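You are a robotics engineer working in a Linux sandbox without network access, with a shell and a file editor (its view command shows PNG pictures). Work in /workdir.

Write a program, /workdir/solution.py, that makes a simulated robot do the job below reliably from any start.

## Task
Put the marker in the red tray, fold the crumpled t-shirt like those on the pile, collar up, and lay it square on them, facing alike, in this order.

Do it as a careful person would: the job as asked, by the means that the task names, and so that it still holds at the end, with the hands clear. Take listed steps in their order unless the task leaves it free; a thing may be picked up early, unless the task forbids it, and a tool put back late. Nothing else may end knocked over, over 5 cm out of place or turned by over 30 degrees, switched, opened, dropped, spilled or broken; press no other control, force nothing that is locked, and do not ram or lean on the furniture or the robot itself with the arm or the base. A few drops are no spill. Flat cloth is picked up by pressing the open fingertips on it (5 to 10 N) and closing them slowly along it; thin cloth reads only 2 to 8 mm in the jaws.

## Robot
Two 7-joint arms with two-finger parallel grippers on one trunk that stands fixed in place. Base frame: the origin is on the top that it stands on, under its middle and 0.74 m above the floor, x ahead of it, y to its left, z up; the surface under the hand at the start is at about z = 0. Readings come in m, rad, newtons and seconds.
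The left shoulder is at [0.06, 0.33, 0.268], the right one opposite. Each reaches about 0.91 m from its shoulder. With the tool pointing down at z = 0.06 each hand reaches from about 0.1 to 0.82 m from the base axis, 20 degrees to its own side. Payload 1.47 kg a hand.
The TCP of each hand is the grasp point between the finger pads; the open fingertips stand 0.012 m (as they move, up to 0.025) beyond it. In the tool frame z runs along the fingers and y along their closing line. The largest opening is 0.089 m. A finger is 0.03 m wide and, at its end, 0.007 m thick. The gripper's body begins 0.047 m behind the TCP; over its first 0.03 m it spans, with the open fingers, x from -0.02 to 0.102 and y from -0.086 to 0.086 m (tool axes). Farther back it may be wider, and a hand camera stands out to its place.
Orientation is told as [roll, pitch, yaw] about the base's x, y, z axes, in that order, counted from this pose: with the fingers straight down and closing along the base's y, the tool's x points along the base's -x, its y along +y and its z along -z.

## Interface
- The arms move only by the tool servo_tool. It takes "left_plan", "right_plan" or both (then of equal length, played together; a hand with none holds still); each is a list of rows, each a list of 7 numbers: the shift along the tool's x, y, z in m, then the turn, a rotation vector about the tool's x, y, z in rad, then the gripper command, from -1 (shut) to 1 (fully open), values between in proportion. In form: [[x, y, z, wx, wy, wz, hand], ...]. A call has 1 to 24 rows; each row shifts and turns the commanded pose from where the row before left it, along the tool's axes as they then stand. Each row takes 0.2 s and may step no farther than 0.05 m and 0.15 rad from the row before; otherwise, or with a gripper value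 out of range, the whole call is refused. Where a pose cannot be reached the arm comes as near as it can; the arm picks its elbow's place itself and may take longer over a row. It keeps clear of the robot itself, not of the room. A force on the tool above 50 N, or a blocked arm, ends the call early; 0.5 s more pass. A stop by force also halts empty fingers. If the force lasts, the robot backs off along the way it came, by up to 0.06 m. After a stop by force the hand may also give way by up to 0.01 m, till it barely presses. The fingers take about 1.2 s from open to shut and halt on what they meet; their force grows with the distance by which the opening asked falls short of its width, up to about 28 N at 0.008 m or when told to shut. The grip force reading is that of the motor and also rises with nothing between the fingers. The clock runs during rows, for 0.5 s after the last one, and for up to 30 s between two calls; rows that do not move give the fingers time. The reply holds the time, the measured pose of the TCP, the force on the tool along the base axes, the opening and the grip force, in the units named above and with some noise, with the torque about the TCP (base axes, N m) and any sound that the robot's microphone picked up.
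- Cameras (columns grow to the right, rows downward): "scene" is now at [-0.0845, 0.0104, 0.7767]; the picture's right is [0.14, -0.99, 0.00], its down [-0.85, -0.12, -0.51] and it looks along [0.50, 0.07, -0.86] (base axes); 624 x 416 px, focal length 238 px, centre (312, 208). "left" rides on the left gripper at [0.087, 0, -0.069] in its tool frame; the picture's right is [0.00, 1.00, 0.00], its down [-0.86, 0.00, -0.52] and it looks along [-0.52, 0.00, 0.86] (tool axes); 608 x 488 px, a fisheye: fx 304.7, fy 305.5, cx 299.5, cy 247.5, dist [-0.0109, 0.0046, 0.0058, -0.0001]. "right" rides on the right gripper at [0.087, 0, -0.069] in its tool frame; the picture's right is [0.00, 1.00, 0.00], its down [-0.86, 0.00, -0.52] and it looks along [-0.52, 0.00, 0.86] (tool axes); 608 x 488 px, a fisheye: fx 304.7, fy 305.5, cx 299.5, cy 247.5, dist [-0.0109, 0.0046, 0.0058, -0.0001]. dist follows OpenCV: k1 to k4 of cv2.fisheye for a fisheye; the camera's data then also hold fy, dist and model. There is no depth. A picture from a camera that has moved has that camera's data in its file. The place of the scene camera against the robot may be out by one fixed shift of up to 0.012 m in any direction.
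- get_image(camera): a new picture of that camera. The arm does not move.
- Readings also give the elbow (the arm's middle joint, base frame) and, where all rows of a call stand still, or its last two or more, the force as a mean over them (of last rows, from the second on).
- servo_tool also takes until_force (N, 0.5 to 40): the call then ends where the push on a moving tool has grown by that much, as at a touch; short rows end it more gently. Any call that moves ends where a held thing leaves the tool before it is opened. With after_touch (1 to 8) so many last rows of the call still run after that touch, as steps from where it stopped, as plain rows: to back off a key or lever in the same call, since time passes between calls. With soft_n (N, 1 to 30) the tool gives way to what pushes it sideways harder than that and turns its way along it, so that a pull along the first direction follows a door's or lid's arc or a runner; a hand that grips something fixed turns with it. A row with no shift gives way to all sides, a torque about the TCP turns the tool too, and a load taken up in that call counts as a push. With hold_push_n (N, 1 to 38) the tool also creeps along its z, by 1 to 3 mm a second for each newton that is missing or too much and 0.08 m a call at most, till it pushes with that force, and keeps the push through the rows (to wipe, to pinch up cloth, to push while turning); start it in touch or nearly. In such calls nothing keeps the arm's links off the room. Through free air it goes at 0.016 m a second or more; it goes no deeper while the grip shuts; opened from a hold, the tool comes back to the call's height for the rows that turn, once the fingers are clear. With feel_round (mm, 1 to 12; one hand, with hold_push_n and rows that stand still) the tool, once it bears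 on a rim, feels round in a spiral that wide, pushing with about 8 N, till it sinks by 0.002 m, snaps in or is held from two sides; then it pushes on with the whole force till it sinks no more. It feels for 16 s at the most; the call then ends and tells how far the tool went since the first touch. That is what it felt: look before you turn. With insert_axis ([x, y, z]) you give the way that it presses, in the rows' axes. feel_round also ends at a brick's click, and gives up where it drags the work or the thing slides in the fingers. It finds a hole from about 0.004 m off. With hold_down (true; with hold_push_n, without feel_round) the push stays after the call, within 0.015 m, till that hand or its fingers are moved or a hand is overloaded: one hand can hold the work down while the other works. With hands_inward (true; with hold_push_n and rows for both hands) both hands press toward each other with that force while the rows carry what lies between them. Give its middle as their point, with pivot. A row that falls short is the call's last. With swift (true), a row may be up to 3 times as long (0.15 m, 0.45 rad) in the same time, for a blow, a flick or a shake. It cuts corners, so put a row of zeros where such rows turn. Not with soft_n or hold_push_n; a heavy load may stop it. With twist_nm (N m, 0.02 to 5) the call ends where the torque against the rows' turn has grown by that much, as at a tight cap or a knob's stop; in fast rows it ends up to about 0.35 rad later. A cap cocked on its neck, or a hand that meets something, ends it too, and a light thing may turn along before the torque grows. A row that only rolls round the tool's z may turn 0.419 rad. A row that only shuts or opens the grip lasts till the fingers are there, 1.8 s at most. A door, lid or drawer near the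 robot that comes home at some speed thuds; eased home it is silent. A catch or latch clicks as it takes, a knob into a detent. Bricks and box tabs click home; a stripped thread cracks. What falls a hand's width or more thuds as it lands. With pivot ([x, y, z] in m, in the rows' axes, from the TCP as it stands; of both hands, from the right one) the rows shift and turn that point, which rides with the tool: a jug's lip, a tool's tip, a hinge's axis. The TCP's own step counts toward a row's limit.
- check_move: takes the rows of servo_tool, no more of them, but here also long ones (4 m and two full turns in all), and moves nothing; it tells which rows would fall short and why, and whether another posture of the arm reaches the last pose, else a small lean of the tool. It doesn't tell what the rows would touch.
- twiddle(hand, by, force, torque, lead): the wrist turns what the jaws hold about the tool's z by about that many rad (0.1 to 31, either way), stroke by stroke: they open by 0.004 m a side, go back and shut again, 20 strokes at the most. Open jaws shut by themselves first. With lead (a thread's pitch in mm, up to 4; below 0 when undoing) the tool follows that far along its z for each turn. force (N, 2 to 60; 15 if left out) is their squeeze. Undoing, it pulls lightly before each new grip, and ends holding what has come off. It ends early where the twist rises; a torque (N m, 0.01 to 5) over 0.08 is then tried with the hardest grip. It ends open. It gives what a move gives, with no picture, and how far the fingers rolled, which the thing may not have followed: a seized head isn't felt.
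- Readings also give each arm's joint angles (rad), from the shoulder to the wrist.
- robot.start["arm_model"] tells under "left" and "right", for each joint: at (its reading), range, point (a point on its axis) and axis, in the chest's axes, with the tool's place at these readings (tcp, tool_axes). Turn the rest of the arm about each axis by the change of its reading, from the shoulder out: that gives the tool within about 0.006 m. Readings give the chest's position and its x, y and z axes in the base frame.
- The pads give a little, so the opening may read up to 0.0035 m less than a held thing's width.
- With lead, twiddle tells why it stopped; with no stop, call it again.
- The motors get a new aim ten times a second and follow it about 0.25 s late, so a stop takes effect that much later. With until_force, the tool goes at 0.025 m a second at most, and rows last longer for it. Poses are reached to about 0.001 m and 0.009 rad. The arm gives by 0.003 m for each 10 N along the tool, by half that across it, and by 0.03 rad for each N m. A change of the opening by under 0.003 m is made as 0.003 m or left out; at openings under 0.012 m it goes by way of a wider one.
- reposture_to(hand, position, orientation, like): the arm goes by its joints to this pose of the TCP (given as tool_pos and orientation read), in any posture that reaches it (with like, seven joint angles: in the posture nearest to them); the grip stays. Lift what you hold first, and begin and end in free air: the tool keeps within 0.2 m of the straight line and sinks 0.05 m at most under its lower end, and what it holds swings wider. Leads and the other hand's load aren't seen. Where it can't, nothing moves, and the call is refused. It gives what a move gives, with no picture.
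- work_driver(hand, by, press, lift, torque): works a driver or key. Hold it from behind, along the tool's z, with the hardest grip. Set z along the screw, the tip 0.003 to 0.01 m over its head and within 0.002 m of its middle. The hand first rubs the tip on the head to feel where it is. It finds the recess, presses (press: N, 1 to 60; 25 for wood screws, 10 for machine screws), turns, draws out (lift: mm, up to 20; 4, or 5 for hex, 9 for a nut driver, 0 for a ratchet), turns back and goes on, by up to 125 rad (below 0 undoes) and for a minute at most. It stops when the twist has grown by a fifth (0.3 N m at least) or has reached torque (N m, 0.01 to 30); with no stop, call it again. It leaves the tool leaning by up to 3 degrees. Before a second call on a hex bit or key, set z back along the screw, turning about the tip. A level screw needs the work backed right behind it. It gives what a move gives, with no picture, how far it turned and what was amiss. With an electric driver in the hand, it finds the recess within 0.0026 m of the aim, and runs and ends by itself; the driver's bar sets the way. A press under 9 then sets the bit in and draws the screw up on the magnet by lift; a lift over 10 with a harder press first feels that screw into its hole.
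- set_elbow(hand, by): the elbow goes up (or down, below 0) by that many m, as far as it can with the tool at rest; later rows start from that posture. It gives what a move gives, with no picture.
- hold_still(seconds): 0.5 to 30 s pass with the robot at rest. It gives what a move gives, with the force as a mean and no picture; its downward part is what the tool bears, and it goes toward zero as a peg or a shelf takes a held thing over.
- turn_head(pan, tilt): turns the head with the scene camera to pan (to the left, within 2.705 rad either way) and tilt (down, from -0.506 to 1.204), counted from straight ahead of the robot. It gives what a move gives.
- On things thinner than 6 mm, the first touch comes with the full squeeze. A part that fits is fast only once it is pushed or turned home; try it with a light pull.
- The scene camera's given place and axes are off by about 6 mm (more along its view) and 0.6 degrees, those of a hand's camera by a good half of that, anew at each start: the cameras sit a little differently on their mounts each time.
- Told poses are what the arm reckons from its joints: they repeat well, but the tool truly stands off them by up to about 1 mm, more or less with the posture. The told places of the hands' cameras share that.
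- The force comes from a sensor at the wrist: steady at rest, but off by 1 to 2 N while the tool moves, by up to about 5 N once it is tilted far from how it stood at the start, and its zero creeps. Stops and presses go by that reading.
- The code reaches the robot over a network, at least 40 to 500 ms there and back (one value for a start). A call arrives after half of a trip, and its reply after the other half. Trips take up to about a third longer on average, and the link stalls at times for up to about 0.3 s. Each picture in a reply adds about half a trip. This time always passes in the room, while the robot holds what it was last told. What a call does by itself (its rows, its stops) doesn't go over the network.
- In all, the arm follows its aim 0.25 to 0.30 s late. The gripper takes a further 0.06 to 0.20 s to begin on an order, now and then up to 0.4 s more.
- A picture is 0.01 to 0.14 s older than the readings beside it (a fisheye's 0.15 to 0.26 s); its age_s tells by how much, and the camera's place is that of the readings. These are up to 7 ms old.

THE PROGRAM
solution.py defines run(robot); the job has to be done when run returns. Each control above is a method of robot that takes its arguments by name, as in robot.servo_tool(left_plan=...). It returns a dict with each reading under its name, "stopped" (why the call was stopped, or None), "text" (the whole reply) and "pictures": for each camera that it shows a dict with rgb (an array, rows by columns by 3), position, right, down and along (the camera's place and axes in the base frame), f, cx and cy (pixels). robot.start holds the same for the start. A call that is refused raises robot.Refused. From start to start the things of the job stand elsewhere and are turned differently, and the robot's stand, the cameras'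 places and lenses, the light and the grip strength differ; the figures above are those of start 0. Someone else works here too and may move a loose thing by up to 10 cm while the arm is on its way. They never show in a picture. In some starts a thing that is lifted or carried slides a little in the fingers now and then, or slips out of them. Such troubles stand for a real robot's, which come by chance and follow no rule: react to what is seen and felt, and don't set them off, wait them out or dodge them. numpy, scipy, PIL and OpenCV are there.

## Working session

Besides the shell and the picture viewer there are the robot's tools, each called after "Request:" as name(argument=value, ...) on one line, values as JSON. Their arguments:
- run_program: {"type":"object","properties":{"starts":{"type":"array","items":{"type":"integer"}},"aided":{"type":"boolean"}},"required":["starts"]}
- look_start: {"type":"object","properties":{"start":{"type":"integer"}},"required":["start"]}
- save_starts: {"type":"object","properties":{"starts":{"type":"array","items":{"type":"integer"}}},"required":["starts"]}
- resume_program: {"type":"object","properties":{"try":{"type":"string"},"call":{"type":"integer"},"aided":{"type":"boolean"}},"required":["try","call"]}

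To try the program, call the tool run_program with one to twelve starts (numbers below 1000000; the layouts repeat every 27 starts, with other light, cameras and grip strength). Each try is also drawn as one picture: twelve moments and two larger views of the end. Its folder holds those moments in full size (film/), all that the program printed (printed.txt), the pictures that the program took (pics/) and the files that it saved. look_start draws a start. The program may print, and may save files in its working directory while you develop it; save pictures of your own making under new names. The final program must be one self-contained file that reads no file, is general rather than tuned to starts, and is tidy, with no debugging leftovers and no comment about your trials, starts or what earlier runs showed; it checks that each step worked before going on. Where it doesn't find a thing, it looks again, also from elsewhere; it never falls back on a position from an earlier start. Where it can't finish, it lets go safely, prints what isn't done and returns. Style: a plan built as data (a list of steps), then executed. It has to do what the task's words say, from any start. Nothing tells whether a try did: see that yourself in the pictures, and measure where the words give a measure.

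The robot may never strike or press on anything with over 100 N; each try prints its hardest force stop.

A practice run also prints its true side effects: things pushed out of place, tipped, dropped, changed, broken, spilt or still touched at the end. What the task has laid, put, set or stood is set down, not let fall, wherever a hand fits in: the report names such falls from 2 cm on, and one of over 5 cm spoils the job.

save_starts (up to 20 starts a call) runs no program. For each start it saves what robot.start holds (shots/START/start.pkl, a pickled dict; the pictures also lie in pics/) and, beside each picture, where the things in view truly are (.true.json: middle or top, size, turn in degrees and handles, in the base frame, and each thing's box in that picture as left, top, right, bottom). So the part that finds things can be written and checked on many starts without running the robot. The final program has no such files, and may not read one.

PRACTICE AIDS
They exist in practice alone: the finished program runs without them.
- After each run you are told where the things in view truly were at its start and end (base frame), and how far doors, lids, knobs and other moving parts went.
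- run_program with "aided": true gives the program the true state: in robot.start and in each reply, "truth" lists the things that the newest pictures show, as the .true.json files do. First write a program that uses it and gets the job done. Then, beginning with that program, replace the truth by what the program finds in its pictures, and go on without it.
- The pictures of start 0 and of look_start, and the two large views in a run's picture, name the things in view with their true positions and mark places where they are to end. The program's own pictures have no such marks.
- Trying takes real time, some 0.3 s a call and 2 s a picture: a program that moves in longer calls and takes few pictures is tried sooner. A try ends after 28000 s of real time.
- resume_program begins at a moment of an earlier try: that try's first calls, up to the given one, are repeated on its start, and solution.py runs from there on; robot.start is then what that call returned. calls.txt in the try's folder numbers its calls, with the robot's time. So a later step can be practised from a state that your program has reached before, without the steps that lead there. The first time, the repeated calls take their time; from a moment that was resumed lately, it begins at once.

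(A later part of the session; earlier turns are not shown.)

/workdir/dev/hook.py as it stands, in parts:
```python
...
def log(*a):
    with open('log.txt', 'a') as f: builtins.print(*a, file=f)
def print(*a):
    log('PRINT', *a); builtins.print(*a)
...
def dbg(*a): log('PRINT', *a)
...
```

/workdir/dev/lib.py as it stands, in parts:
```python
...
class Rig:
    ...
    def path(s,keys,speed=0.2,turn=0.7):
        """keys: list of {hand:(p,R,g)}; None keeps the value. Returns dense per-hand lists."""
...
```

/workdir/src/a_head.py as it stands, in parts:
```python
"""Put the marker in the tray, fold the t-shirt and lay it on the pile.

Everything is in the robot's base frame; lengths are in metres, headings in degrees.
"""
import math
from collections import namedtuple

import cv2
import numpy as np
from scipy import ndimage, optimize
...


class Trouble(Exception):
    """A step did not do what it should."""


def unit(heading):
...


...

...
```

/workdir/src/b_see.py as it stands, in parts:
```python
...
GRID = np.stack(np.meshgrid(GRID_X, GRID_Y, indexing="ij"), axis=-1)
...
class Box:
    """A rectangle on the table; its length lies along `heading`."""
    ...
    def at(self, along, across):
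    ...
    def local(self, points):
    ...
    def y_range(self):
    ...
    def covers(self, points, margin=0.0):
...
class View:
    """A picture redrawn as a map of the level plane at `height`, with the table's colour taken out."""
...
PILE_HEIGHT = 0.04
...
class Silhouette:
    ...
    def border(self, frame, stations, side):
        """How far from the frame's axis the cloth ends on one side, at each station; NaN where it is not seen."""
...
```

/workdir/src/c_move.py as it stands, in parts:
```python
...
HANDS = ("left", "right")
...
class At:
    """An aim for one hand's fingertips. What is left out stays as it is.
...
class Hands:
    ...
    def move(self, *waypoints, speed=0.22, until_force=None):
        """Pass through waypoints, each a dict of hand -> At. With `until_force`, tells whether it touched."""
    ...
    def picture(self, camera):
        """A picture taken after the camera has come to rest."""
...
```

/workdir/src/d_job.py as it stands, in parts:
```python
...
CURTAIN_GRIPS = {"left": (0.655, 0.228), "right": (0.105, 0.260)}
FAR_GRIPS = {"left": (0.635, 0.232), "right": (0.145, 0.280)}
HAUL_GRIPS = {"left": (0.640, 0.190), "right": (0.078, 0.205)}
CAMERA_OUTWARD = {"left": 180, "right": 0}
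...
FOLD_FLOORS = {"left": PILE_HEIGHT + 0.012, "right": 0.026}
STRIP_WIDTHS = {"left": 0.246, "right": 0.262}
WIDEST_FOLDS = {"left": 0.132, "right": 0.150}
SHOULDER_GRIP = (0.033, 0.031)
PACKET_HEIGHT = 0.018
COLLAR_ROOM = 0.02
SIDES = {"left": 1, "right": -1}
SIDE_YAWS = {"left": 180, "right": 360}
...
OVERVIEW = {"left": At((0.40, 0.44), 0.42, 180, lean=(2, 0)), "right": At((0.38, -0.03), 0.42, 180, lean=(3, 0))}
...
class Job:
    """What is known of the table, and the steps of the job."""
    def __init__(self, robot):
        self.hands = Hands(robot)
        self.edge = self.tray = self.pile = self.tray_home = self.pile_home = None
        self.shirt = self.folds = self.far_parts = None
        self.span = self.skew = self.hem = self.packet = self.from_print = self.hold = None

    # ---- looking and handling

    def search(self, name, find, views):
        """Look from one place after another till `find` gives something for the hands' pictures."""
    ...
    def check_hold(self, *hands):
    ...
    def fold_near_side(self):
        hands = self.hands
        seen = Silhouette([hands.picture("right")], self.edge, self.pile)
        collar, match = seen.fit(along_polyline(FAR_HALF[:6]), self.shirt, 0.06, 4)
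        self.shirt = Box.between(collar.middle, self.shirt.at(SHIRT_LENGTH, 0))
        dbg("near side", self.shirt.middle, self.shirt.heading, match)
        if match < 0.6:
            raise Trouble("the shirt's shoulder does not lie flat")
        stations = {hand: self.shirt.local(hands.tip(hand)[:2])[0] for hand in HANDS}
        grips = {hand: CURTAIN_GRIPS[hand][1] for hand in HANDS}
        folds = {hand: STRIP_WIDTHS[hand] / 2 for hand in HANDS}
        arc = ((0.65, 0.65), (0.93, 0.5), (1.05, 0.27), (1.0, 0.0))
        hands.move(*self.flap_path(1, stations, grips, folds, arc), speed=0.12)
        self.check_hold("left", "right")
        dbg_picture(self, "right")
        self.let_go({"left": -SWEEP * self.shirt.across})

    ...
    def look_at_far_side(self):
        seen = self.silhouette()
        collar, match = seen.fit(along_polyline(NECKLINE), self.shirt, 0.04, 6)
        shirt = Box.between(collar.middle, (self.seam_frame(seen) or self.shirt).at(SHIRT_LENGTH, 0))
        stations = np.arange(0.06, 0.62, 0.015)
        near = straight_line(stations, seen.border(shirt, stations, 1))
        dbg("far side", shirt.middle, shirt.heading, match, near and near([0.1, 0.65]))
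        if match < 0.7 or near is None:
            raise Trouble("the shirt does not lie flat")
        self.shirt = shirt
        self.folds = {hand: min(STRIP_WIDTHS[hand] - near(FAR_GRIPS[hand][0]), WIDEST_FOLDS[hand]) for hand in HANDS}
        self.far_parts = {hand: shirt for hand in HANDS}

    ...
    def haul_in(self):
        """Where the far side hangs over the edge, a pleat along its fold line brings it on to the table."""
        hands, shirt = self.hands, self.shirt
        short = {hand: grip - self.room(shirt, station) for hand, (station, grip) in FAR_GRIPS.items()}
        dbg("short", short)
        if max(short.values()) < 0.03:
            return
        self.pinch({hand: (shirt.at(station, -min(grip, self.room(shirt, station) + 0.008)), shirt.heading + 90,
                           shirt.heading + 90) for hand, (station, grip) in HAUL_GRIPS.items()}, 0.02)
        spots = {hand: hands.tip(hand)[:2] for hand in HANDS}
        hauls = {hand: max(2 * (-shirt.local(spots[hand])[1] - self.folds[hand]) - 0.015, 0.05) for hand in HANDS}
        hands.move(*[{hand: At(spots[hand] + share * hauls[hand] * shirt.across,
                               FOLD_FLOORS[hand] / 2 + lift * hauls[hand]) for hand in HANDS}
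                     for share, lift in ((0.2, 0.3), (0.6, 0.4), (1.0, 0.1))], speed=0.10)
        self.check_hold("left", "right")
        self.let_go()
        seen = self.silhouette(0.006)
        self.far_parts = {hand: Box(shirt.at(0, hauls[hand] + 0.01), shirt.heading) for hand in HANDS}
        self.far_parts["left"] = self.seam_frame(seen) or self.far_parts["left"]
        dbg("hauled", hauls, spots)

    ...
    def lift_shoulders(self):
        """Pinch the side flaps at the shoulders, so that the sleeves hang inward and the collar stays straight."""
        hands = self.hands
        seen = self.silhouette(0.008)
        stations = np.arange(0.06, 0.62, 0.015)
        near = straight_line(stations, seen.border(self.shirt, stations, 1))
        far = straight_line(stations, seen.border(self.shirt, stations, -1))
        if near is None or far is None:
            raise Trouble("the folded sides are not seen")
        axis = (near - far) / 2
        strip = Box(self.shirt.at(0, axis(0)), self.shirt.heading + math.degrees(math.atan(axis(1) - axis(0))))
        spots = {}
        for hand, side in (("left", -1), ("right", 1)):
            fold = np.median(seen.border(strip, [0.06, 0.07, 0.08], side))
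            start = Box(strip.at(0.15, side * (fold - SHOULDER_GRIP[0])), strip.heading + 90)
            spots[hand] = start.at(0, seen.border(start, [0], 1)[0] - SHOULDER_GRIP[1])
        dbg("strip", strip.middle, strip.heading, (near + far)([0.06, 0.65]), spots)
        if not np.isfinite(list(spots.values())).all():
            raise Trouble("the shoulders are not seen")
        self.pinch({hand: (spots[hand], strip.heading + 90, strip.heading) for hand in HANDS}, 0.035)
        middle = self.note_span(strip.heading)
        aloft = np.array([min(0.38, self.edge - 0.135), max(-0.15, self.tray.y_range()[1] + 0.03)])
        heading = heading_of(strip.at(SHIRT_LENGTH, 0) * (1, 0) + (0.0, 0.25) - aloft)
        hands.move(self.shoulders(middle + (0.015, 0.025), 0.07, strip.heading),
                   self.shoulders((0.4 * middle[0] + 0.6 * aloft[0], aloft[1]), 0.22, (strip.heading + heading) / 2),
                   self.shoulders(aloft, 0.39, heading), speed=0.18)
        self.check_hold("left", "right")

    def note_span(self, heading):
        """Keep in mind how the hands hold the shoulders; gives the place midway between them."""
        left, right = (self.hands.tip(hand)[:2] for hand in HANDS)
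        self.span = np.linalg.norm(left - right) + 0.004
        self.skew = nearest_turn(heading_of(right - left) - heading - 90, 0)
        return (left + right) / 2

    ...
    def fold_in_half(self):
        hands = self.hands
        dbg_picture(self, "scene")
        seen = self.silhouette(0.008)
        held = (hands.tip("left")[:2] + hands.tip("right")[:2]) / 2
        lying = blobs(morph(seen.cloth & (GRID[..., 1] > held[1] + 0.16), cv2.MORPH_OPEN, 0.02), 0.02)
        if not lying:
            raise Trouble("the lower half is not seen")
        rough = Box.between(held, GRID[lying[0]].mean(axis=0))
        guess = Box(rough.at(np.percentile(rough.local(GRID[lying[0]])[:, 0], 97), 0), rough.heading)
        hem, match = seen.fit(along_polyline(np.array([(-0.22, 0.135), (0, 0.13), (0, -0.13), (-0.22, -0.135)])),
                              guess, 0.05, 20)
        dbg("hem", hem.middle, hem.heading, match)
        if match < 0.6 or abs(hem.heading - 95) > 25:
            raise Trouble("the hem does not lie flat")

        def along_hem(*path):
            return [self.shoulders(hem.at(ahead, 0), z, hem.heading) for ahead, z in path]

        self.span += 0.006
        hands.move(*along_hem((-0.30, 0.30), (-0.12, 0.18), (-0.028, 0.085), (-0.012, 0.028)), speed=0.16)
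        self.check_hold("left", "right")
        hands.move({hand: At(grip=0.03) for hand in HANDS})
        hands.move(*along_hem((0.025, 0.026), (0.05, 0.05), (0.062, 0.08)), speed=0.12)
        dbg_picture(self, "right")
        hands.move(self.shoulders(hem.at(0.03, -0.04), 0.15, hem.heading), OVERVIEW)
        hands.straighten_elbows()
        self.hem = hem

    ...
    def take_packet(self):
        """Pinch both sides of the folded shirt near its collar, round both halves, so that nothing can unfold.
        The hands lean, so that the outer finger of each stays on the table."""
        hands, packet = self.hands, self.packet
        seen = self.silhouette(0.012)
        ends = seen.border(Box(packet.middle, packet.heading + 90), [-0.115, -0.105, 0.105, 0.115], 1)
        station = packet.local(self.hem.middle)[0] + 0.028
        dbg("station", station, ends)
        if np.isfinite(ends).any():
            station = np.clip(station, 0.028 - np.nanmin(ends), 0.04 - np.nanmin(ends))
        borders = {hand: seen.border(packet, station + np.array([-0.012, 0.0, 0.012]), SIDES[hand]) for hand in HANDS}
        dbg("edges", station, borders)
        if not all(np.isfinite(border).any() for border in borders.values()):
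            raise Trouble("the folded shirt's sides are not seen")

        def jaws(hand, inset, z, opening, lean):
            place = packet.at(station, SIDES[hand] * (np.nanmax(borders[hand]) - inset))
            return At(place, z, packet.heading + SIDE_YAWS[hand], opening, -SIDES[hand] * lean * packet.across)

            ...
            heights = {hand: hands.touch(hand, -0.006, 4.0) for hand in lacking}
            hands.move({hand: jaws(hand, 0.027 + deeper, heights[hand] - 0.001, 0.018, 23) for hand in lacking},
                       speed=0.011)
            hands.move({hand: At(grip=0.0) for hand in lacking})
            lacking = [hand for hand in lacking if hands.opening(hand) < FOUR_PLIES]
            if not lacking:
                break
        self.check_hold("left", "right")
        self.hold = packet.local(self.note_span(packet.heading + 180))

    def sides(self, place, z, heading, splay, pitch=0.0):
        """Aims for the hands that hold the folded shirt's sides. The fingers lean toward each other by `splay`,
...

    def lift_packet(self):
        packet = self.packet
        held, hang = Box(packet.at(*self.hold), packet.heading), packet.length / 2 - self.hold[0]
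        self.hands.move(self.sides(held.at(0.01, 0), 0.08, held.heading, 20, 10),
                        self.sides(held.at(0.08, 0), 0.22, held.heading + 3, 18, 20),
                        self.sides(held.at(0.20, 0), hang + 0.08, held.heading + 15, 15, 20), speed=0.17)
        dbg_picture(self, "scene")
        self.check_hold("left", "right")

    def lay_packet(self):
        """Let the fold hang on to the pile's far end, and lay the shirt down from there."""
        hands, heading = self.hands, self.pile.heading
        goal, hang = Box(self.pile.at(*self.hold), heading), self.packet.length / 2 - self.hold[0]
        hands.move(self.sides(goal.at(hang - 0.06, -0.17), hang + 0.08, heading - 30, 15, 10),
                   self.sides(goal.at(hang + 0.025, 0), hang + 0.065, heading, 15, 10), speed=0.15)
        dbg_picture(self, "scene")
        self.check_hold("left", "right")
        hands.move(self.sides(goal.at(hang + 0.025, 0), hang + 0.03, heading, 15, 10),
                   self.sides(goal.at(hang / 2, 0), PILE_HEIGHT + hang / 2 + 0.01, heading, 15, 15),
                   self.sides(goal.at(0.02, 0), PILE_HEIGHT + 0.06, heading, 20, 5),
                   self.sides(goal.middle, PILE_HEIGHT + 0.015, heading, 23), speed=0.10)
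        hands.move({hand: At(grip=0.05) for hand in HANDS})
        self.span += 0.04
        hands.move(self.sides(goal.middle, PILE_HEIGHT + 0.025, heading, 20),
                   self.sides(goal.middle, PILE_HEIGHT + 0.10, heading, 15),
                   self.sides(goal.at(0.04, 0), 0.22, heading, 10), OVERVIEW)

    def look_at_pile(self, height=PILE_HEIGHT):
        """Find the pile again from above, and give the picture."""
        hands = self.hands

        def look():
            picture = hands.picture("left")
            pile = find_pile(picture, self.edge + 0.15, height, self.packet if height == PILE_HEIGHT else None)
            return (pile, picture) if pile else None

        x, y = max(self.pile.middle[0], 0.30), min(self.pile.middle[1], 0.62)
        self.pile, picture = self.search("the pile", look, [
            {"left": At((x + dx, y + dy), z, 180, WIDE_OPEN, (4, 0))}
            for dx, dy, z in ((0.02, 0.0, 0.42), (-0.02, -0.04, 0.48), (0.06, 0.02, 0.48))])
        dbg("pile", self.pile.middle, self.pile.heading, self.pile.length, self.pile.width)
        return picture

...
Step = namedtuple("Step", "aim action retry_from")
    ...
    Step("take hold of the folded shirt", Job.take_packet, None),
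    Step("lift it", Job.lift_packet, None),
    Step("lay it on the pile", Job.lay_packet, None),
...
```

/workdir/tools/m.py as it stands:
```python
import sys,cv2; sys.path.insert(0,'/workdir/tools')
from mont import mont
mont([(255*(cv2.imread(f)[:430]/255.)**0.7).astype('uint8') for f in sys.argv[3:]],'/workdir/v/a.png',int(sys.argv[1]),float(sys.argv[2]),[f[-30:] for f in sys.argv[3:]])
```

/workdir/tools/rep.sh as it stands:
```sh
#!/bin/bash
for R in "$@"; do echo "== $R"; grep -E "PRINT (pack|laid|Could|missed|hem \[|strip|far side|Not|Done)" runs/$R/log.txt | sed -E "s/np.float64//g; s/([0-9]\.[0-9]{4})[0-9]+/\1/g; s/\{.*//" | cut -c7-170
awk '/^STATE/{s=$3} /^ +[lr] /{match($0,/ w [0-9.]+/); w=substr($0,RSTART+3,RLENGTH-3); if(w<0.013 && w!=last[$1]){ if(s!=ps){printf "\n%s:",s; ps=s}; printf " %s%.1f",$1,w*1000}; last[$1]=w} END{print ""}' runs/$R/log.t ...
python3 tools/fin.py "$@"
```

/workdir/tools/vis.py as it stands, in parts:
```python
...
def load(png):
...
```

```bash
cd /workdir && python3 - <<'E'
s=open('src/d_job.py').read()
def rep(a,b):
    global s
    assert s.count(a)==1,(s.count(a),a); s=s.replace(a,b)
rep('"right": (0.145, 0.280)}','"right": (0.145, 0.335)}')
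rep('''        if max(short.values()) < 0.03:
''','''        if all(short[hand] < MAY_OVERHANG[hand] for hand in HANDS):
''')
rep('HAUL_GRIPS =','MAY_OVERHANG = {"left": 0.03, "right": 0.085}\nHAUL_GRIPS =')
rep('STRIP_WIDTHS = {"left": 0.246, "right": 0.262}','STRIP_WIDTH = 0.246')
rep('folds = {hand: STRIP_WIDTHS[hand] / 2 for hand in HANDS}','folds = {hand: STRIP_WIDTH / 2 for hand in HANDS}')
rep('min(STRIP_WIDTHS[hand] - near','min(STRIP_WIDTH - near')
rep('SHOULDER_GRIP = (0.033, 0.031)','SHOULDER_GRIP = (0.029, 0.031)')
rep('''        middle = self.note_span(strip.heading)
        aloft = np.array([min(0.38, self.edge - 0.135), max(-0.15, self.tray.y_range()[1] + 0.03)])
''','''        middle = self.note_span(strip.heading, 0.012)
        aloft = np.array([min(0.38, self.edge - 0.155), max(-0.14, self.tray.y_range()[1] + 0.03)])
''')
rep('''    def note_span(self, heading):
        """Keep in mind how the hands hold the shoulders; gives the place midway between them."""''','''    def note_span(self, heading, stretch):
        """Keep in mind how the hands hold the shoulders; gives the place midway between them."""''')
rep('self.span = np.linalg.norm(left - right) + 0.004','self.span = np.linalg.norm(left - right) + stretch')
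rep('self.note_span(packet.heading + 180)','self.note_span(packet.heading + 180, 0.004)')
rep('        self.span += 0.006\n','')
i=s.index('        ends = seen.border(Box(packet.middle, packet.heading + 90)'); j=s.index('        borders = {hand')
s=s[:i]+'        station = 0.06 - packet.length / 2\n'+s[j:]
open('src/d_job.py','w').write(s)
E
python3 tools/build.py
```

```text
(no output)
```

Request:
run_program(starts=[271,275])

```text
start 271: the program ran to its end; ended at 319 s after 127 calls; force stops 0; side effects: none; picture: runs/039_start271/film.png
truly, at the start (base frame, m): marker middle [0.523, 0.511, 0.01], turned 96.0 degrees; red tray top [0.332, -0.269, 0.004], turned 100.0 degrees; blue work t-shirt middle [0.352, 0.154, 0.02], its own corners (two of the hem, then the upper outer ends) [[0.428, -0.099, 0.01], [0.367, 0.095, 0.001], [0.333, 0.195, 0.02], [0.362, -0.111, 0.006]], the middle of its top edge [0.324, 0.108, 0.002], 25% lying open; folded blue t-shirt middle [0.276, 0.589, 0.029], turned 91.0 degrees; folded blue t-shirt middle [0.271, 0.583, 0.01], turned 89.0 degrees; red tray middle [0.332, -0.269, 0.013], turned 100.0 degrees
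truly, at the end (base frame, m): marker middle [0.333, -0.272, 0.014], turned -170.0 degrees; red tray top [0.332, -0.269, 0.004], turned 100.0 degrees; blue work t-shirt middle [0.303, 0.6, 0.052], its own corners (two of the hem, then the upper outer ends) [[0.152, 0.55, 0.045], [0.147, 0.645, 0.05], [0.324, 0.716, 0.049], [0.304, 0.454, 0.043]], the middle of its top edge [0.132, 0.608, 0.041], 26% lying open; red tray middle [0.332, -0.269, 0.013], turned 100.0 degrees; folded blue t-shirt middle [0.28, 0.597, 0.029], turned 92.0 degrees; folded blue t-shirt middle [0.275, 0.593, 0.01], turned 89.0 degrees
Done: the marker is in the tray, and the shirt lies folded on the pile.

start 275: the program ran to its end; ended at 354 s after 179 calls; force stops 0; side effects: none; picture: runs/039_start275/film.png
truly, at the start (base frame, m): marker middle [0.418, 0.448, 0.01], turned 79.0 degrees; red tray top [0.27, -0.255, 0.004], turned 104.0 degrees; blue work t-shirt middle [0.252, 0.154, 0.02], its own corners (two of the hem, then the upper outer ends) [[0.328, -0.099, 0.01], [0.267, 0.095, 0.001], [0.233, 0.195, 0.02], [0.262, -0.111, 0.006]], the middle of its top edge [0.224, 0.108, 0.002], 25% lying open; folded blue t-shirt middle [0.177, 0.589, 0.029], turned 91.0 degrees; folded blue t-shirt middle [0.171, 0.583, 0.01], turned 89.0 degrees; red tray middle [0.27, -0.255, 0.013], turned 104.0 degrees
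truly, at the end (base frame, m): marker middle [0.277, -0.24, 0.014], turned -167.0 degrees; red tray top [0.268, -0.247, 0.004], turned 104.0 degrees; blue work t-shirt middle [0.252, 0.525, 0.041], its own corners (two of the hem, then the upper outer ends) [[0.41, 0.271, 0.002], [0.276, 0.357, 0.013], [0.196, 0.74, 0.023], [0.236, 0.525, 0.04]], the middle of its top edge [0.014, 0.539, 0.041], 37% lying open; red tray middle [0.268, -0.247, 0.013], turned 104.0 degrees
Could not see that it lies square: the pile was not found.
Could not have the pile in its place: the pile was not found.
Could not have the pile in its place: the pile was not found.
Not done: see that it lies square.
```

```bash
cd /workdir; python3 tools/gap.py 039_start271 039_start275; tools/rep.sh 039_start271 039_start275
```

```text
039_start271 69:lift_shou (0.032, 4, 5); 71:lift_shou (0.035, 4, 5); 72:lift_shou (0.035, 4, 5); 73:lift_shou (0.018, 4, 5); 77:fold_in_h (0.047, 4, 5); 78:fold_in_h (0.047, 4, 5); 79:fold_in_h (0.026, 2, 2)
039_start275 85:lift_shou (0.048, 4, 5); 87:lift_shou (0.052, 4, 5); 88:lift_shou (0.05, 4, 5); 89:lift_shou (0.039, 4, 5); 95:fold_in_h (0.028, 2, 2); 119:take_pack (0.047, 0, 5); 121:take_pack (0.048, 0, 5); 122:take_pack (0.04, 0, 5); 123:take_pack (0.047, 0, 5); 133:lay_packe (0.053, 0, 5); 134:lay_packe (0.053, 0, 5)
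== 039_start271
far side [ 0.2532 -0.1539] 85.8753 1.0 [0.1258 0.1136]
strip [ 0.2611 -0.1544] 84.2523 [0.2339 0.2595] 
hem [0.3374 0.2167] 96.8979 1.0
packet [0.3538 0.0731] -80.0809 0.3368 0.2582
laid [0.0018 0.0074] 1.0676 stack [0.0001 0.0036] -0.0059 -0.0092
Done: the marker is in the tray, and the shirt lies folded on the pile.
;take_heap: l8.8 r4.0;shake_out: l8.0 l7.6;take_hem: l4.8;spread: l4.4 l4.0;fold_far_side: l2.4 r3.6;lift_shoulders: l2.8 r2.8 l2.4;take_packet: l7.2 r6.8;lift_packet: l6.8 r4.8;lay_packet: r4.0;
039_start271 {'shake_out': ['r34:E-0.108', 'r36:E-0.120'], 'spread': ['r50:E-0.071', 'r51:E-0.078'], 'fetch_pile': ['l95:q7=-2.93', 'l96:q7=-2.98']}
== 039_start275
far side [ 0.2453 -0.1597] 86.4695 1.0 [0.1265 0.115 ]
strip [ 0.242  -0.1595] 84.6099 [0.2433 0.2479] 
hem [0.3154 0.2113] 94.9821 0.7674
packet [0.3281 0.099 ] -86.3125 0.352 0.2613
Could not see that it lies square: the pile was not found.
Could not have the pile in its place: the pile was not found.
Could not have the pile in its place: the pile was not found.
Not done: see that it lies square.
;take_heap: l8.0 r4.5;shake_out: l7.7 l7.2 r4.0;take_hem: l4.0;haul_in: l3.5 r4.8;fold_far_side: l2.9 r4.5;lift_shoulders: l7.2 r4.0 l6.7;fold_in_half: r3.5;take_packet: l5.6 r6.1 l4.8;lift_packet: l4.0 r5.6;lay_packet: r5.1;
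039_start275 {'fetch_pile': ['l110:q7=-2.90', 'l111:q7=-2.96']}
```

View /workdir/v/m1.png

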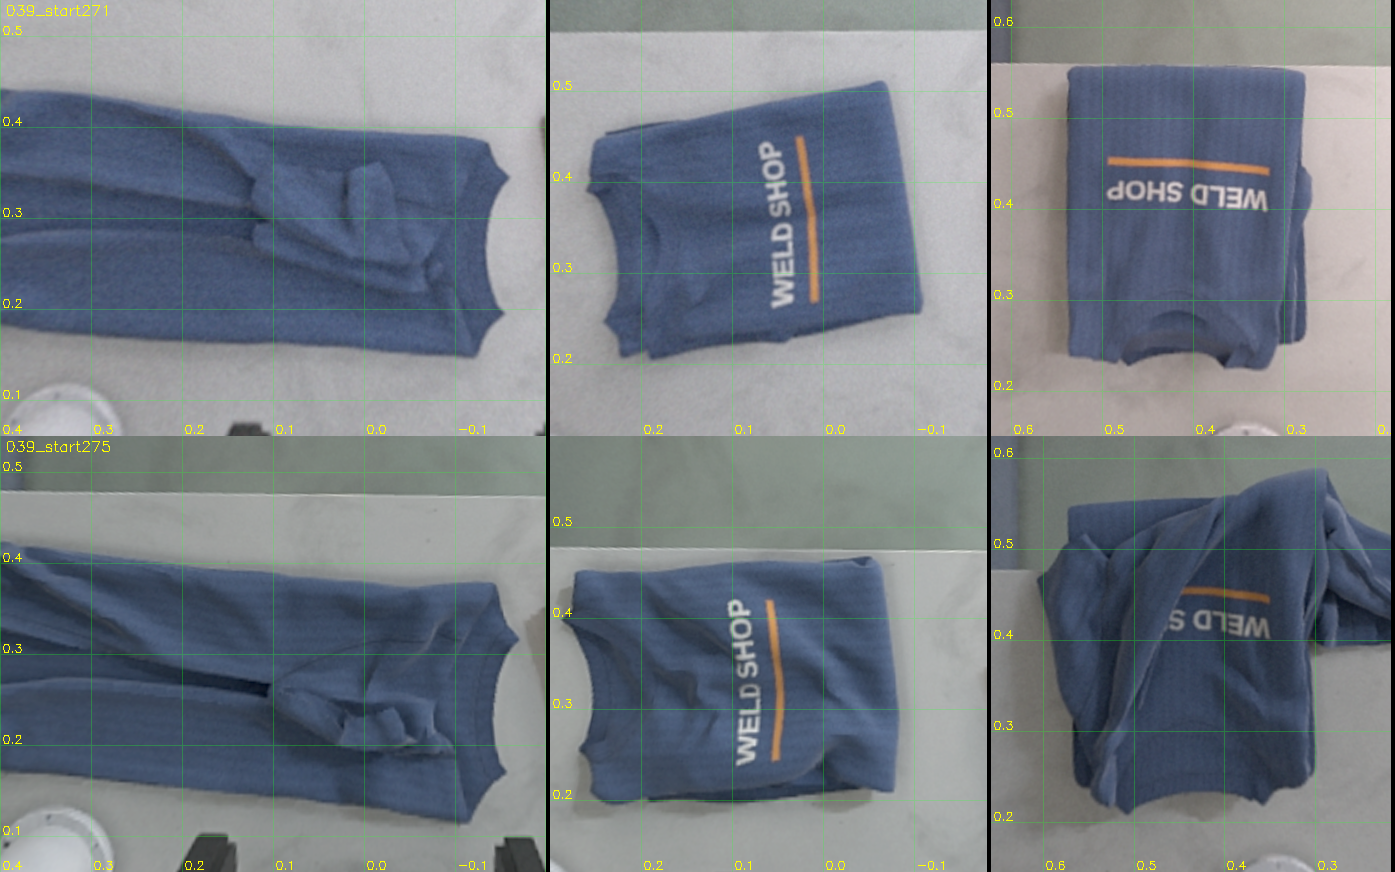

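```bash
cd /workdir && R=039_start275; grep -A3 -E "PRINT (ends|edges)" runs/$R/log.txt | grep -vE "^STATE|^ +[lr] " | cut -c1-200; awk '/^STATE [0-9]+ take_packet/{p=1} /^STATE [0-9]+ check_stack/{p=0} p' runs/$R/log.txt | grep -vE "^STATE" | sed -E 's/ q .*//; s/ +/ /g' | cut -c1-110; ls runs/$R/*.png | sed 's/.*\///' | tr '\n' ' '; grep -A2 "PRINT ends" runs/039_start271/log.txt runs/038_start224/log.txt -h | grep -v "^\[\|STATE\|^--" | cut -c1-200
```

```text
PRINT ends [0.177 0.181 0.189 0.203 0.198 0.193 0.189 0.185 0.182 0.181 0.179 0.178 0.178 0.179 0.18  0.182 0.185 0.19  0.193 0.179 0.172 0.168 0.167] [0.155 0.156 0.156 0.157 0.157 0.158 0.159 0.158 
PRINT packet [0.3281 0.099 ] -86.31250803983346 0.352 0.261328173374613
PRINT print [0.3327 0.0515] -87.33135703555797 0.1718101194291559 [-0.0477 -0.0024]
--
PRINT edges -0.11599999999999999 {'left': array([0.128, 0.129, 0.128]), 'right': array([0.126, 0.123, 0.124])}
[118] servo_tool rows=1 t=238.5 real=1586 
[116] pic c116_left 0.188
[117] pic c117_right 0.245
PRINT edges -0.11599999999999999 {'left': array([0.128, 0.129, 0.128]), 'right': array([0.126, 0.123, 0.124])}
[118] servo_tool rows=1 t=238.5 real=1586 
 l [0.4039, 0.4351, 0.4448] [0.0, 4.0, 180.0] F [0.2, -0.3, 0.2] w 0.0496
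 r [0.3774, -0.0297, 0.4444] [0.0, 3.0, 180.0] F [0.1, 0.0, 0.2] w 0.0496
[119] servo_tool rows=15 t=243.5 real=1591 
 l [0.4379, 0.2227, 0.0606] [14.0, -0.0, 94.0] F [0.2, 0.0, 0.3] w 0.0496
 r [0.2049, 0.2067, 0.0581] [14.0, -0.0, -86.0] F [-0.1, 0.0, 0.4] w 0.0496
[120] servo_tool rows=3 t=245.8 real=1601 stopped in row 3 (left hand): the force on the tool changed by as mu
 l [0.4384, 0.2229, 0.0296] [14.0, -0.0, 94.0] F [-0.4, 0.1, 1.4] w 0.0496
[121] servo_tool rows=2 t=247.9 real=1617 stopped in row 2 (right hand): the force on the tool changed by as m
 r [0.2049, 0.2071, 0.0292] [14.0, -0.0, -86.0] F [0.1, -0.2, 1.1] w 0.0499
[122] servo_tool rows=5 t=249.9 real=1633 
 l [0.4336, 0.2217, 0.0293] [23.0, 0.0, 94.0] F [1.8, 0.7, 3.9] w 0.0176
 r [0.2112, 0.2079, 0.0283] [23.0, 0.0, -86.0] F [-1.6, 0.0, 3.9] w 0.0179
[123] servo_tool rows=1 t=255.6 real=1693 
 l [0.4314, 0.2219, 0.0278] [23.0, 0.0, 93.0] F [-0.5, -0.1, 3.6] w 0.0056
 r [0.214, 0.2078, 0.0285] [23.0, 0.0, -86.0] F [1.0, -0.1, 4.6] w 0.0061
[124] servo_tool rows=1 t=257.0 real=1708 
 l [0.4317, 0.2219, 0.0276] [23.0, 0.0, 94.0] F [-0.7, -0.4, 1.7] w 0.0509
[125] servo_tool rows=3 t=259.1 real=1728 
 l [0.4321, 0.2214, 0.0582] [14.0, -0.0, 94.0] F [0.2, 0.0, 0.2] w 0.0624
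[126] servo_tool rows=3 t=261.3 real=1749 stopped in row 3 (left hand): the force on the tool changed by as mu
 l [0.4327, 0.2209, 0.0291] [14.0, -0.0, 94.0] F [0.3, -0.2, 0.4] w 0.0624
[127] servo_tool rows=8 t=263.6 real=1772 
 l [0.4224, 0.2208, 0.0292] [22.0, 0.0, 94.0] F [3.6, -0.2, 6.0] w 0.0179
[128] servo_tool rows=1 t=265.2 real=1793 
 l [0.4186, 0.2208, 0.0278] [23.0, 0.0, 94.0] F [-0.7, 0.2, 6.2] w 0.0048
[129] servo_tool rows=15 t=269.1 real=1833 
 l [0.4257, 0.0412, 0.3954] [12.0, -15.0, 107.0] F [-0.2, -0.3, -0.4] w 0.004
 r [0.2417, -0.0176, 0.3961] [-1.0, 6.0, -71.0] F [0.4, 0.5, -0.1] w 0.0056
[130] pic c130_scene 0.026
[131] servo_tool rows=19 t=273.9 real=1886 
 l [0.5793, 0.5405, 0.3811] [11.0, 2.0, -178.0] F [0.0, -1.2, -0.5] w 0.004
 r [0.5805, 0.3252, 0.3664] [58.0, -19.0, -9.0] F [-0.5, 0.9, -0.5] w 0.0051
[132] pic c132_scene 0.038
[133] servo_tool rows=24 t=279.7 real=1950 
 l [0.2642, 0.5343, 0.0763] [23.0, 1.0, -178.0] F [0.6, -0.5, 0.7] w 0.004
 r [0.2706, 0.3246, 0.0771] [23.0, 0.0, 2.0] F [0.1, 0.7, 1.3] w 0.0051
[134] servo_tool rows=1 t=281.1 real=1969 
 l [0.2644, 0.5343, 0.0764] [23.0, 1.0, -178.0] F [0.0, -0.2, 0.4] w 0.0496
 r [0.2704, 0.3242, 0.0761] [23.0, 0.0, 2.0] F [0.3, 0.0, 0.4] w 0.0499
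[135] servo_tool rows=15 t=284.8 real=1989 
 l [0.3383, 0.5091, 0.3186] [6.0, 1.0, -178.0] F [0.1, -0.1, 0.1] w 0.0496
 r [0.3374, 0.1829, 0.318] [3.0, 6.0, -66.0] F [-0.1, -0.2, 0.1] w 0.0499
[136] servo_tool rows=15 t=288.5 real=1992 
 l [0.3977, 0.4405, 0.4438] [0.0, 2.0, -180.0] F [0.0, -0.1, -0.1] w 0.0496
 r [0.3797, -0.0307, 0.4434] [0.0, 3.0, -180.0] F [0.0, -0.2, 0.3] w 0.0499
c003_left.png c004_right.png c006_left.png c008_left.png c009_left.png c015_right.png c020_left.png c022_left.png c024_right.png c031_right.png c033_right.png c034_left.png c040_scene.png c042_scene.png c046_left.png c047_scene.png c055_scene.png c059_right.png c061_right.png c064_left.png c065_right.png c074_left.png c075_right.png c083_left.png c084_right.png c090_scene.png c091_left.png c092_right.png c096_right.png c098_left.png c099_right.png c101_left.png c108_left.png c115_left.png c116_left.png c117_right.png c130_scene.png c132_scene.png c138_left.png c140_left.png c142_left.png c146_right.png c153_right.png c160_left.png c162_left.png c164_left.png c173_left.png c175_left.png c177_left.png film.png PRINT ends [0.139 0.139 0.139 0.14  0.152 0.154 0.152 0.15  0.149 0.149 0.149 0.15  0.15  0.15  0.149 0.151 0.153 0.157 0.156 0.151 0.148 0.15  0.151] [0.183 0.183 0.184 0.183 0.184 0.184 0.184 0.184 
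PRINT packet [0.3538 0.0731] -80.08092464370797 0.3368 0.25822222222222224
PRINT print [0.3586 0.015 ] -84.64622510238712 0.18030653146604822 [-0.0583  0.0006]
PRINT ends [0.175 0.182 0.192 0.191 0.186 0.184 0.18  0.179 0.177 0.177 0.178 0.177 0.178 0.181 0.181 0.184 0.189 0.196 0.189 0.18  0.175 0.168 0.166] [0.155 0.157 0.157 0.158 0.158 0.159 0.159 0.161 
PRINT packet [0.3432 0.0939] -87.82187347298988 0.3486 0.29400000000000004
PRINT print [0.3521 0.0308] -89.05920142764762 0.16962268958769525 [-0.0632 -0.0079]
```

```bash
cd /workdir && ls runs/039_start271/*scene.png | tail -2; python3 tools/m.py 2 1 runs/039_start275/c130_scene.png runs/039_start275/c132_scene.png $(ls runs/039_start271/*scene.png | tail -2)
```

```text
runs/039_start271/c110_scene.png
runs/039_start271/c112_scene.png
```

View /workdir/v/a.png

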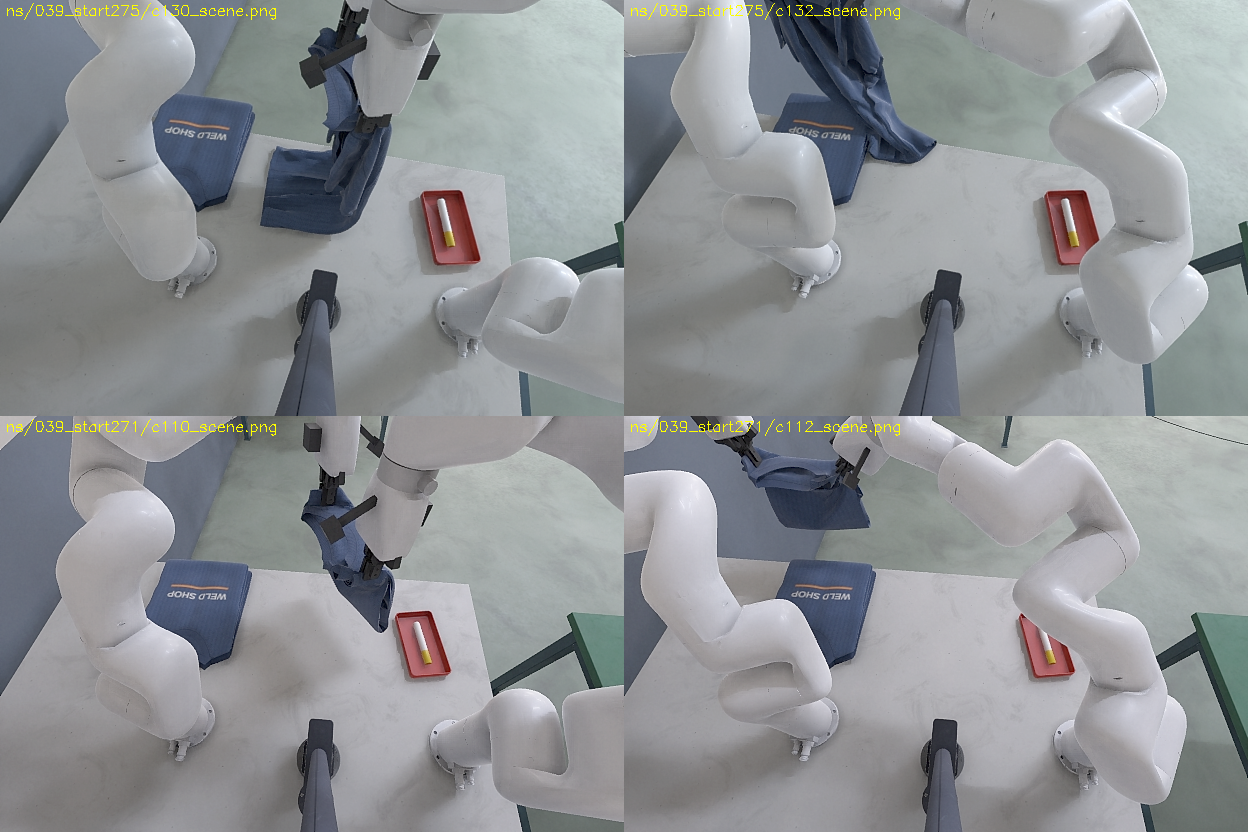

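```bash
cd /workdir && python3 - <<'E'
s=open('src/d_job.py').read()
def rep(a,b):
    global s
    assert s.count(a)==1,(s.count(a),a); s=s.replace(a,b)
rep('STRIP_WIDTH = 0.246','STRIP_WIDTH = 0.255')
rep('WIDEST_FOLDS = {"left": 0.132,','WIDEST_FOLDS = {"left": 0.136,')
rep('PACKET_HEIGHT = 0.018\n','PACKET_HEIGHT = 0.018\nBOTH_HALVES = 0.645\n')
rep('''self.from_print = self.hold = None
''','''self.from_print = self.hold = None
        self.from_hem = 0.03
''')
rep('''        station = 0.06 - packet.length / 2
''','''        by_length = 1.5 * packet.length - BOTH_HALVES
        station = np.clip(packet.local(self.hem.middle)[0], by_length - 0.012, by_length + 0.012) + self.from_hem
        dbg("station", packet.local(self.hem.middle)[0], by_length)
''')
i=s.index('    def lift_packet'); j=s.index('    def lay_packet')
s=s[:i]+'''    def release_sides(self, frame, floor):
        """Set the held sides down at a frame, on something `floor` high, and take the hands away."""
        hands, heading = self.hands, frame.heading
        hands.move(self.sides(frame.at(0.02, 0), floor + 0.06, heading, 20, 5),
                   self.sides(frame.middle, floor + 0.015, heading, 23), speed=0.10)
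        hands.move({hand: At(grip=0.05) for hand in HANDS})
        self.span += 0.04
        hands.move(self.sides(frame.middle, floor + 0.025, heading, 20),
                   self.sides(frame.middle, floor + 0.10, heading, 15),
                   self.sides(frame.at(0.04, 0), 0.22, heading, 10), OVERVIEW)

    def lift_packet(self):
        """Lift the folded shirt till it hangs clear. If its lower half stays behind, lay it back for a deeper grip."""
        hands, packet = self.hands, self.packet
        held, hang = Box(packet.at(*self.hold), packet.heading), packet.length / 2 - self.hold[0]
        halfway = self.sides(held.at(0.08, 0), 0.22, held.heading + 3, 18, 20)
        hands.move(self.sides(held.at(0.01, 0), 0.08, held.heading, 20, 10), halfway,
                   self.sides(held.at(0.20, 0), hang + 0.08, held.heading + 15, 15, 20), speed=0.17)
        self.check_hold("left", "right")
        beneath = Box(held.at(0.04, -0.03), held.heading, 0.06, 0.14)
        if View(hands.picture("scene")).blue[beneath.covers(GRID)].mean() > 0.5:
            hands.move(halfway, speed=0.15)
            self.release_sides(held, 0.0)
            self.from_hem += 0.02
            raise Trouble("its lower half stayed on the table")

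'''+s[j:]
i=s.index('        hands.move(self.sides(goal.at(hang + 0.025, 0), hang + 0.03'); j=s.index('    def look_at_pile')
s=s[:i]+'''        hands.move(self.sides(goal.at(hang + 0.025, 0), hang + 0.03, heading, 15, 10),
                   self.sides(goal.at(hang / 2, 0), PILE_HEIGHT + hang / 2 + 0.01, heading, 15, 15), speed=0.10)
        self.release_sides(goal, PILE_HEIGHT)

'''+s[j:]
rep('Step("lift it", Job.lift_packet, None)','Step("lift it", Job.lift_packet, Job.take_packet)')
open('src/d_job.py','w').write(s)
E
cat > /tmp/t.py <<'E'
import sys,re,glob; sys.path.insert(0,'tools')
from vis import load
G={}; exec(open('src/a_head.py').read()+open('src/b_see.py').read(),G); globals().update(G)
for R in ('039_start275','039_start271','038_start224','031_start250','030_start224','027_start224','025_start31'):
    t=open('runs/%s/log.txt'%R).read()
    m=re.search(r'PRINT packet \[ *([-\d.]+) +([-\d.]+) *\] ([-\d.]+) ([\d.]+)',t); x,y,h,L=map(float,m.groups())
    hem=list(map(float,re.search(r'PRINT hem \[ *([-\d.]+) +([-\d.]+)',t).groups()))
    n=int(re.findall(r'STATE (\d+) lift_packet',t)[0]); f=[f for f in sorted(glob.glob('runs/%s/c*_scene.png'%R)) if int(re.search(r'c(\d+)_',f).group(1))>n][0]
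    p=Box((x,y),h); st=float(re.search(r'PRINT edges ([-\d.]+)',t).group(1)); held=Box(p.at(st,0),h)
    print(R,'blue %.2f'%View(load(f)).blue[Box(held.at(0.04,-0.03),h,0.06,0.14).covers(GRID)].mean(),'hem %.3f by_length %.3f used %.3f'%(p.local(hem)[0],1.5*L-0.645,st))
E
python3 /tmp/t.py
```

```text
039_start275 blue 1.00 hem -0.113 by_length -0.117 used -0.116
039_start271 blue 0.00 hem -0.144 by_length -0.140 used -0.108
038_start224 blue 0.00 hem -0.115 by_length -0.122 used -0.110
031_start250 blue 0.00 hem -0.119 by_length -0.109 used -0.091
030_start224 blue 0.00 hem -0.120 by_length -0.115 used -0.092
027_start224 blue 0.00 hem -0.123 by_length -0.131 used -0.095Traceback (most recent call last):
  File "/tmp/t.py", line 9, in <module>
    p=Box((x,y),h); st=float(re.search(r'PRINT edges ([-\d.]+)',t).group(1)); held=Box(p.at(st,0),h)
                             ^^^^^^^^^^^^^^^^^^^^^^^^^^^^^^^^^^^^^^^^^^^
AttributeError: 'NoneType' object has no attribute 'group'
```

```bash
cd /workdir && python3 tools/build.py
```

```text
(no output)
```

Request:
run_program(starts=[280,283])

```text
start 280: the program ran to its end; ended at 207 s after 111 calls; force stops 0; side effects: none; picture: runs/040_start280/film.png
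truly, at the start (base frame, m): marker middle [0.41, 0.455, 0.01], turned 79.0 degrees; red tray top [0.311, -0.235, 0.004], turned 85.0 degrees; blue work t-shirt middle [0.252, 0.154, 0.02], its own corners (two of the hem, then the upper outer ends) [[0.328, -0.099, 0.01], [0.267, 0.095, 0.001], [0.233, 0.195, 0.02], [0.262, -0.111, 0.006]], the middle of its top edge [0.224, 0.108, 0.002], 25% lying open; folded blue t-shirt middle [0.177, 0.589, 0.029], turned 91.0 degrees; folded blue t-shirt middle [0.171, 0.583, 0.01], turned 89.0 degrees; red tray middle [0.311, -0.235, 0.013], turned 85.0 degrees
truly, at the end (base frame, m): marker middle [0.321, -0.223, 0.014], turned 175.0 degrees; red tray top [0.311, -0.23, 0.004], turned 84.0 degrees; blue work t-shirt middle [0.327, 0.066, 0.016], its own corners (two of the hem, then the upper outer ends) [[0.258, 0.178, 0.005], [0.378, 0.187, 0.018], [0.409, 0.12, 0.012], [0.297, 0.109, 0.011]], the middle of its top edge [0.349, 0.182, 0.036], 24% lying open; red tray middle [0.311, -0.23, 0.013], turned 84.0 degrees
Could not measure the folded shirt: the folded shirt's sides are not seen.
Not done: measure the folded shirt; draw the pile within reach; take hold of the folded shirt; lift it; lay it on the pile; see that it lies square.

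start 283: the program ran to its end; ended at 268 s after 134 calls; force stops 0; side effects: none; picture: runs/040_start283/film.png
truly, at the start (base frame, m): marker middle [0.539, 0.406, 0.01], turned 92.0 degrees; red tray top [0.432, -0.213, 0.004], turned 66.0 degrees; blue work t-shirt middle [0.402, 0.204, 0.02], its own corners (two of the hem, then the upper outer ends) [[0.478, -0.049, 0.01], [0.417, 0.145, 0.001], [0.383, 0.245, 0.02], [0.412, -0.061, 0.006]], the middle of its top edge [0.374, 0.158, 0.002], 25% lying open; red tray middle [0.432, -0.213, 0.013], turned 66.0 degrees; folded blue t-shirt middle [0.327, 0.639, 0.029], turned 91.0 degrees; folded blue t-shirt middle [0.321, 0.633, 0.01], turned 89.0 degrees
truly, at the end (base frame, m): marker middle [0.445, -0.219, 0.014], turned 157.0 degrees; red tray top [0.434, -0.21, 0.004], turned 66.0 degrees; blue work t-shirt middle [0.355, 0.63, 0.054], its own corners (two of the hem, then the upper outer ends) [[0.211, 0.583, 0.045], [0.228, 0.683, 0.047], [0.336, 0.731, 0.055], [0.363, 0.574, 0.067]], the middle of its top edge [0.177, 0.649, 0.041], 28% lying open; red tray middle [0.434, -0.21, 0.013], turned 66.0 degrees; folded blue t-shirt middle [0.328, 0.642, 0.029], turned 92.0 degrees; folded blue t-shirt middle [0.322, 0.64, 0.01], turned 89.0 degrees
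Done: the marker is in the tray, and the shirt lies folded on the pile.
```

```bash
cd /workdir; python3 tools/gap.py 040_start280 040_start283; tools/rep.sh 040_start280 040_start283
```

```text
040_start280 86:lift_shou (0.051, 4, 5); 88:lift_shou (0.057, 4, 5); 90:lift_shou (0.043, 4, 5); 96:fold_in_h (0.04, 2, 3)
040_start283 76:lift_shou (0.058, 4, 5); 79:lift_shou (0.059, 4, 5); 80:lift_shou (0.043, 4, 5); 86:fold_in_h (0.054, 2, 3)
== 040_start280
far side [ 0.2478 -0.1493] 86.7015 1.0 [0.1324 0.1074]
strip [ 0.2469 -0.1492] 84.9046 [0.2579 0.2163] 
hem [0.338  0.1991] 90.9158 0.8305
Could not measure the folded shirt: the folded shirt's sides are not seen.
Not done: measure the folded shirt; draw the pile within reach; take hold of the folded shirt; lift it; lay it on the pile; see that it lies square.
;take_heap: l7.2 r5.1;shake_out: l6.5 r4.7 l6.1;take_hem: l3.2;spread: l2.9;haul_in: l4.7 r4.0;fold_far_side: l4.7 r4.0 r4.4;lift_shoulders: l6.5 r6.5 l6.1 r5.5;
040_start280 {}
== 040_start283
far side [ 0.2408 -0.1265] 82.3725 1.0 [0.1246 0.132 ]
strip [ 0.2598 -0.129 ] 83.2455 [0.2596 0.2566] 
hem [0.3534 0.1978] 98.6924 0.9186
packet [0.3745 0.0835] -79.6494 0.3516 0.2678
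laid [-0.0062 -0.0144] 1.3953 stack [ 0.0049 -0.0132] 0.0042 0.0186
Done: the marker is in the tray, and the shirt lies folded on the pile.
;take_heap: l8.0 r4.0;shake_out: l6.8 l6.4;take_hem: l3.6;spread: l3.2 r3.6;fold_far_side: l2.8 r3.2;lift_shoulders: l3.6 r3.6 l3.2 r2.8;take_packet: l6.4 r7.6;lift_packet: l6.0;lay_packet: l5.6 r7.2;
040_start283 {'fold_far_side': ['r71:q7=2.86', 'r72:q7=2.86'], 'fetch_pile': ['l95:q7=-2.82']}
```

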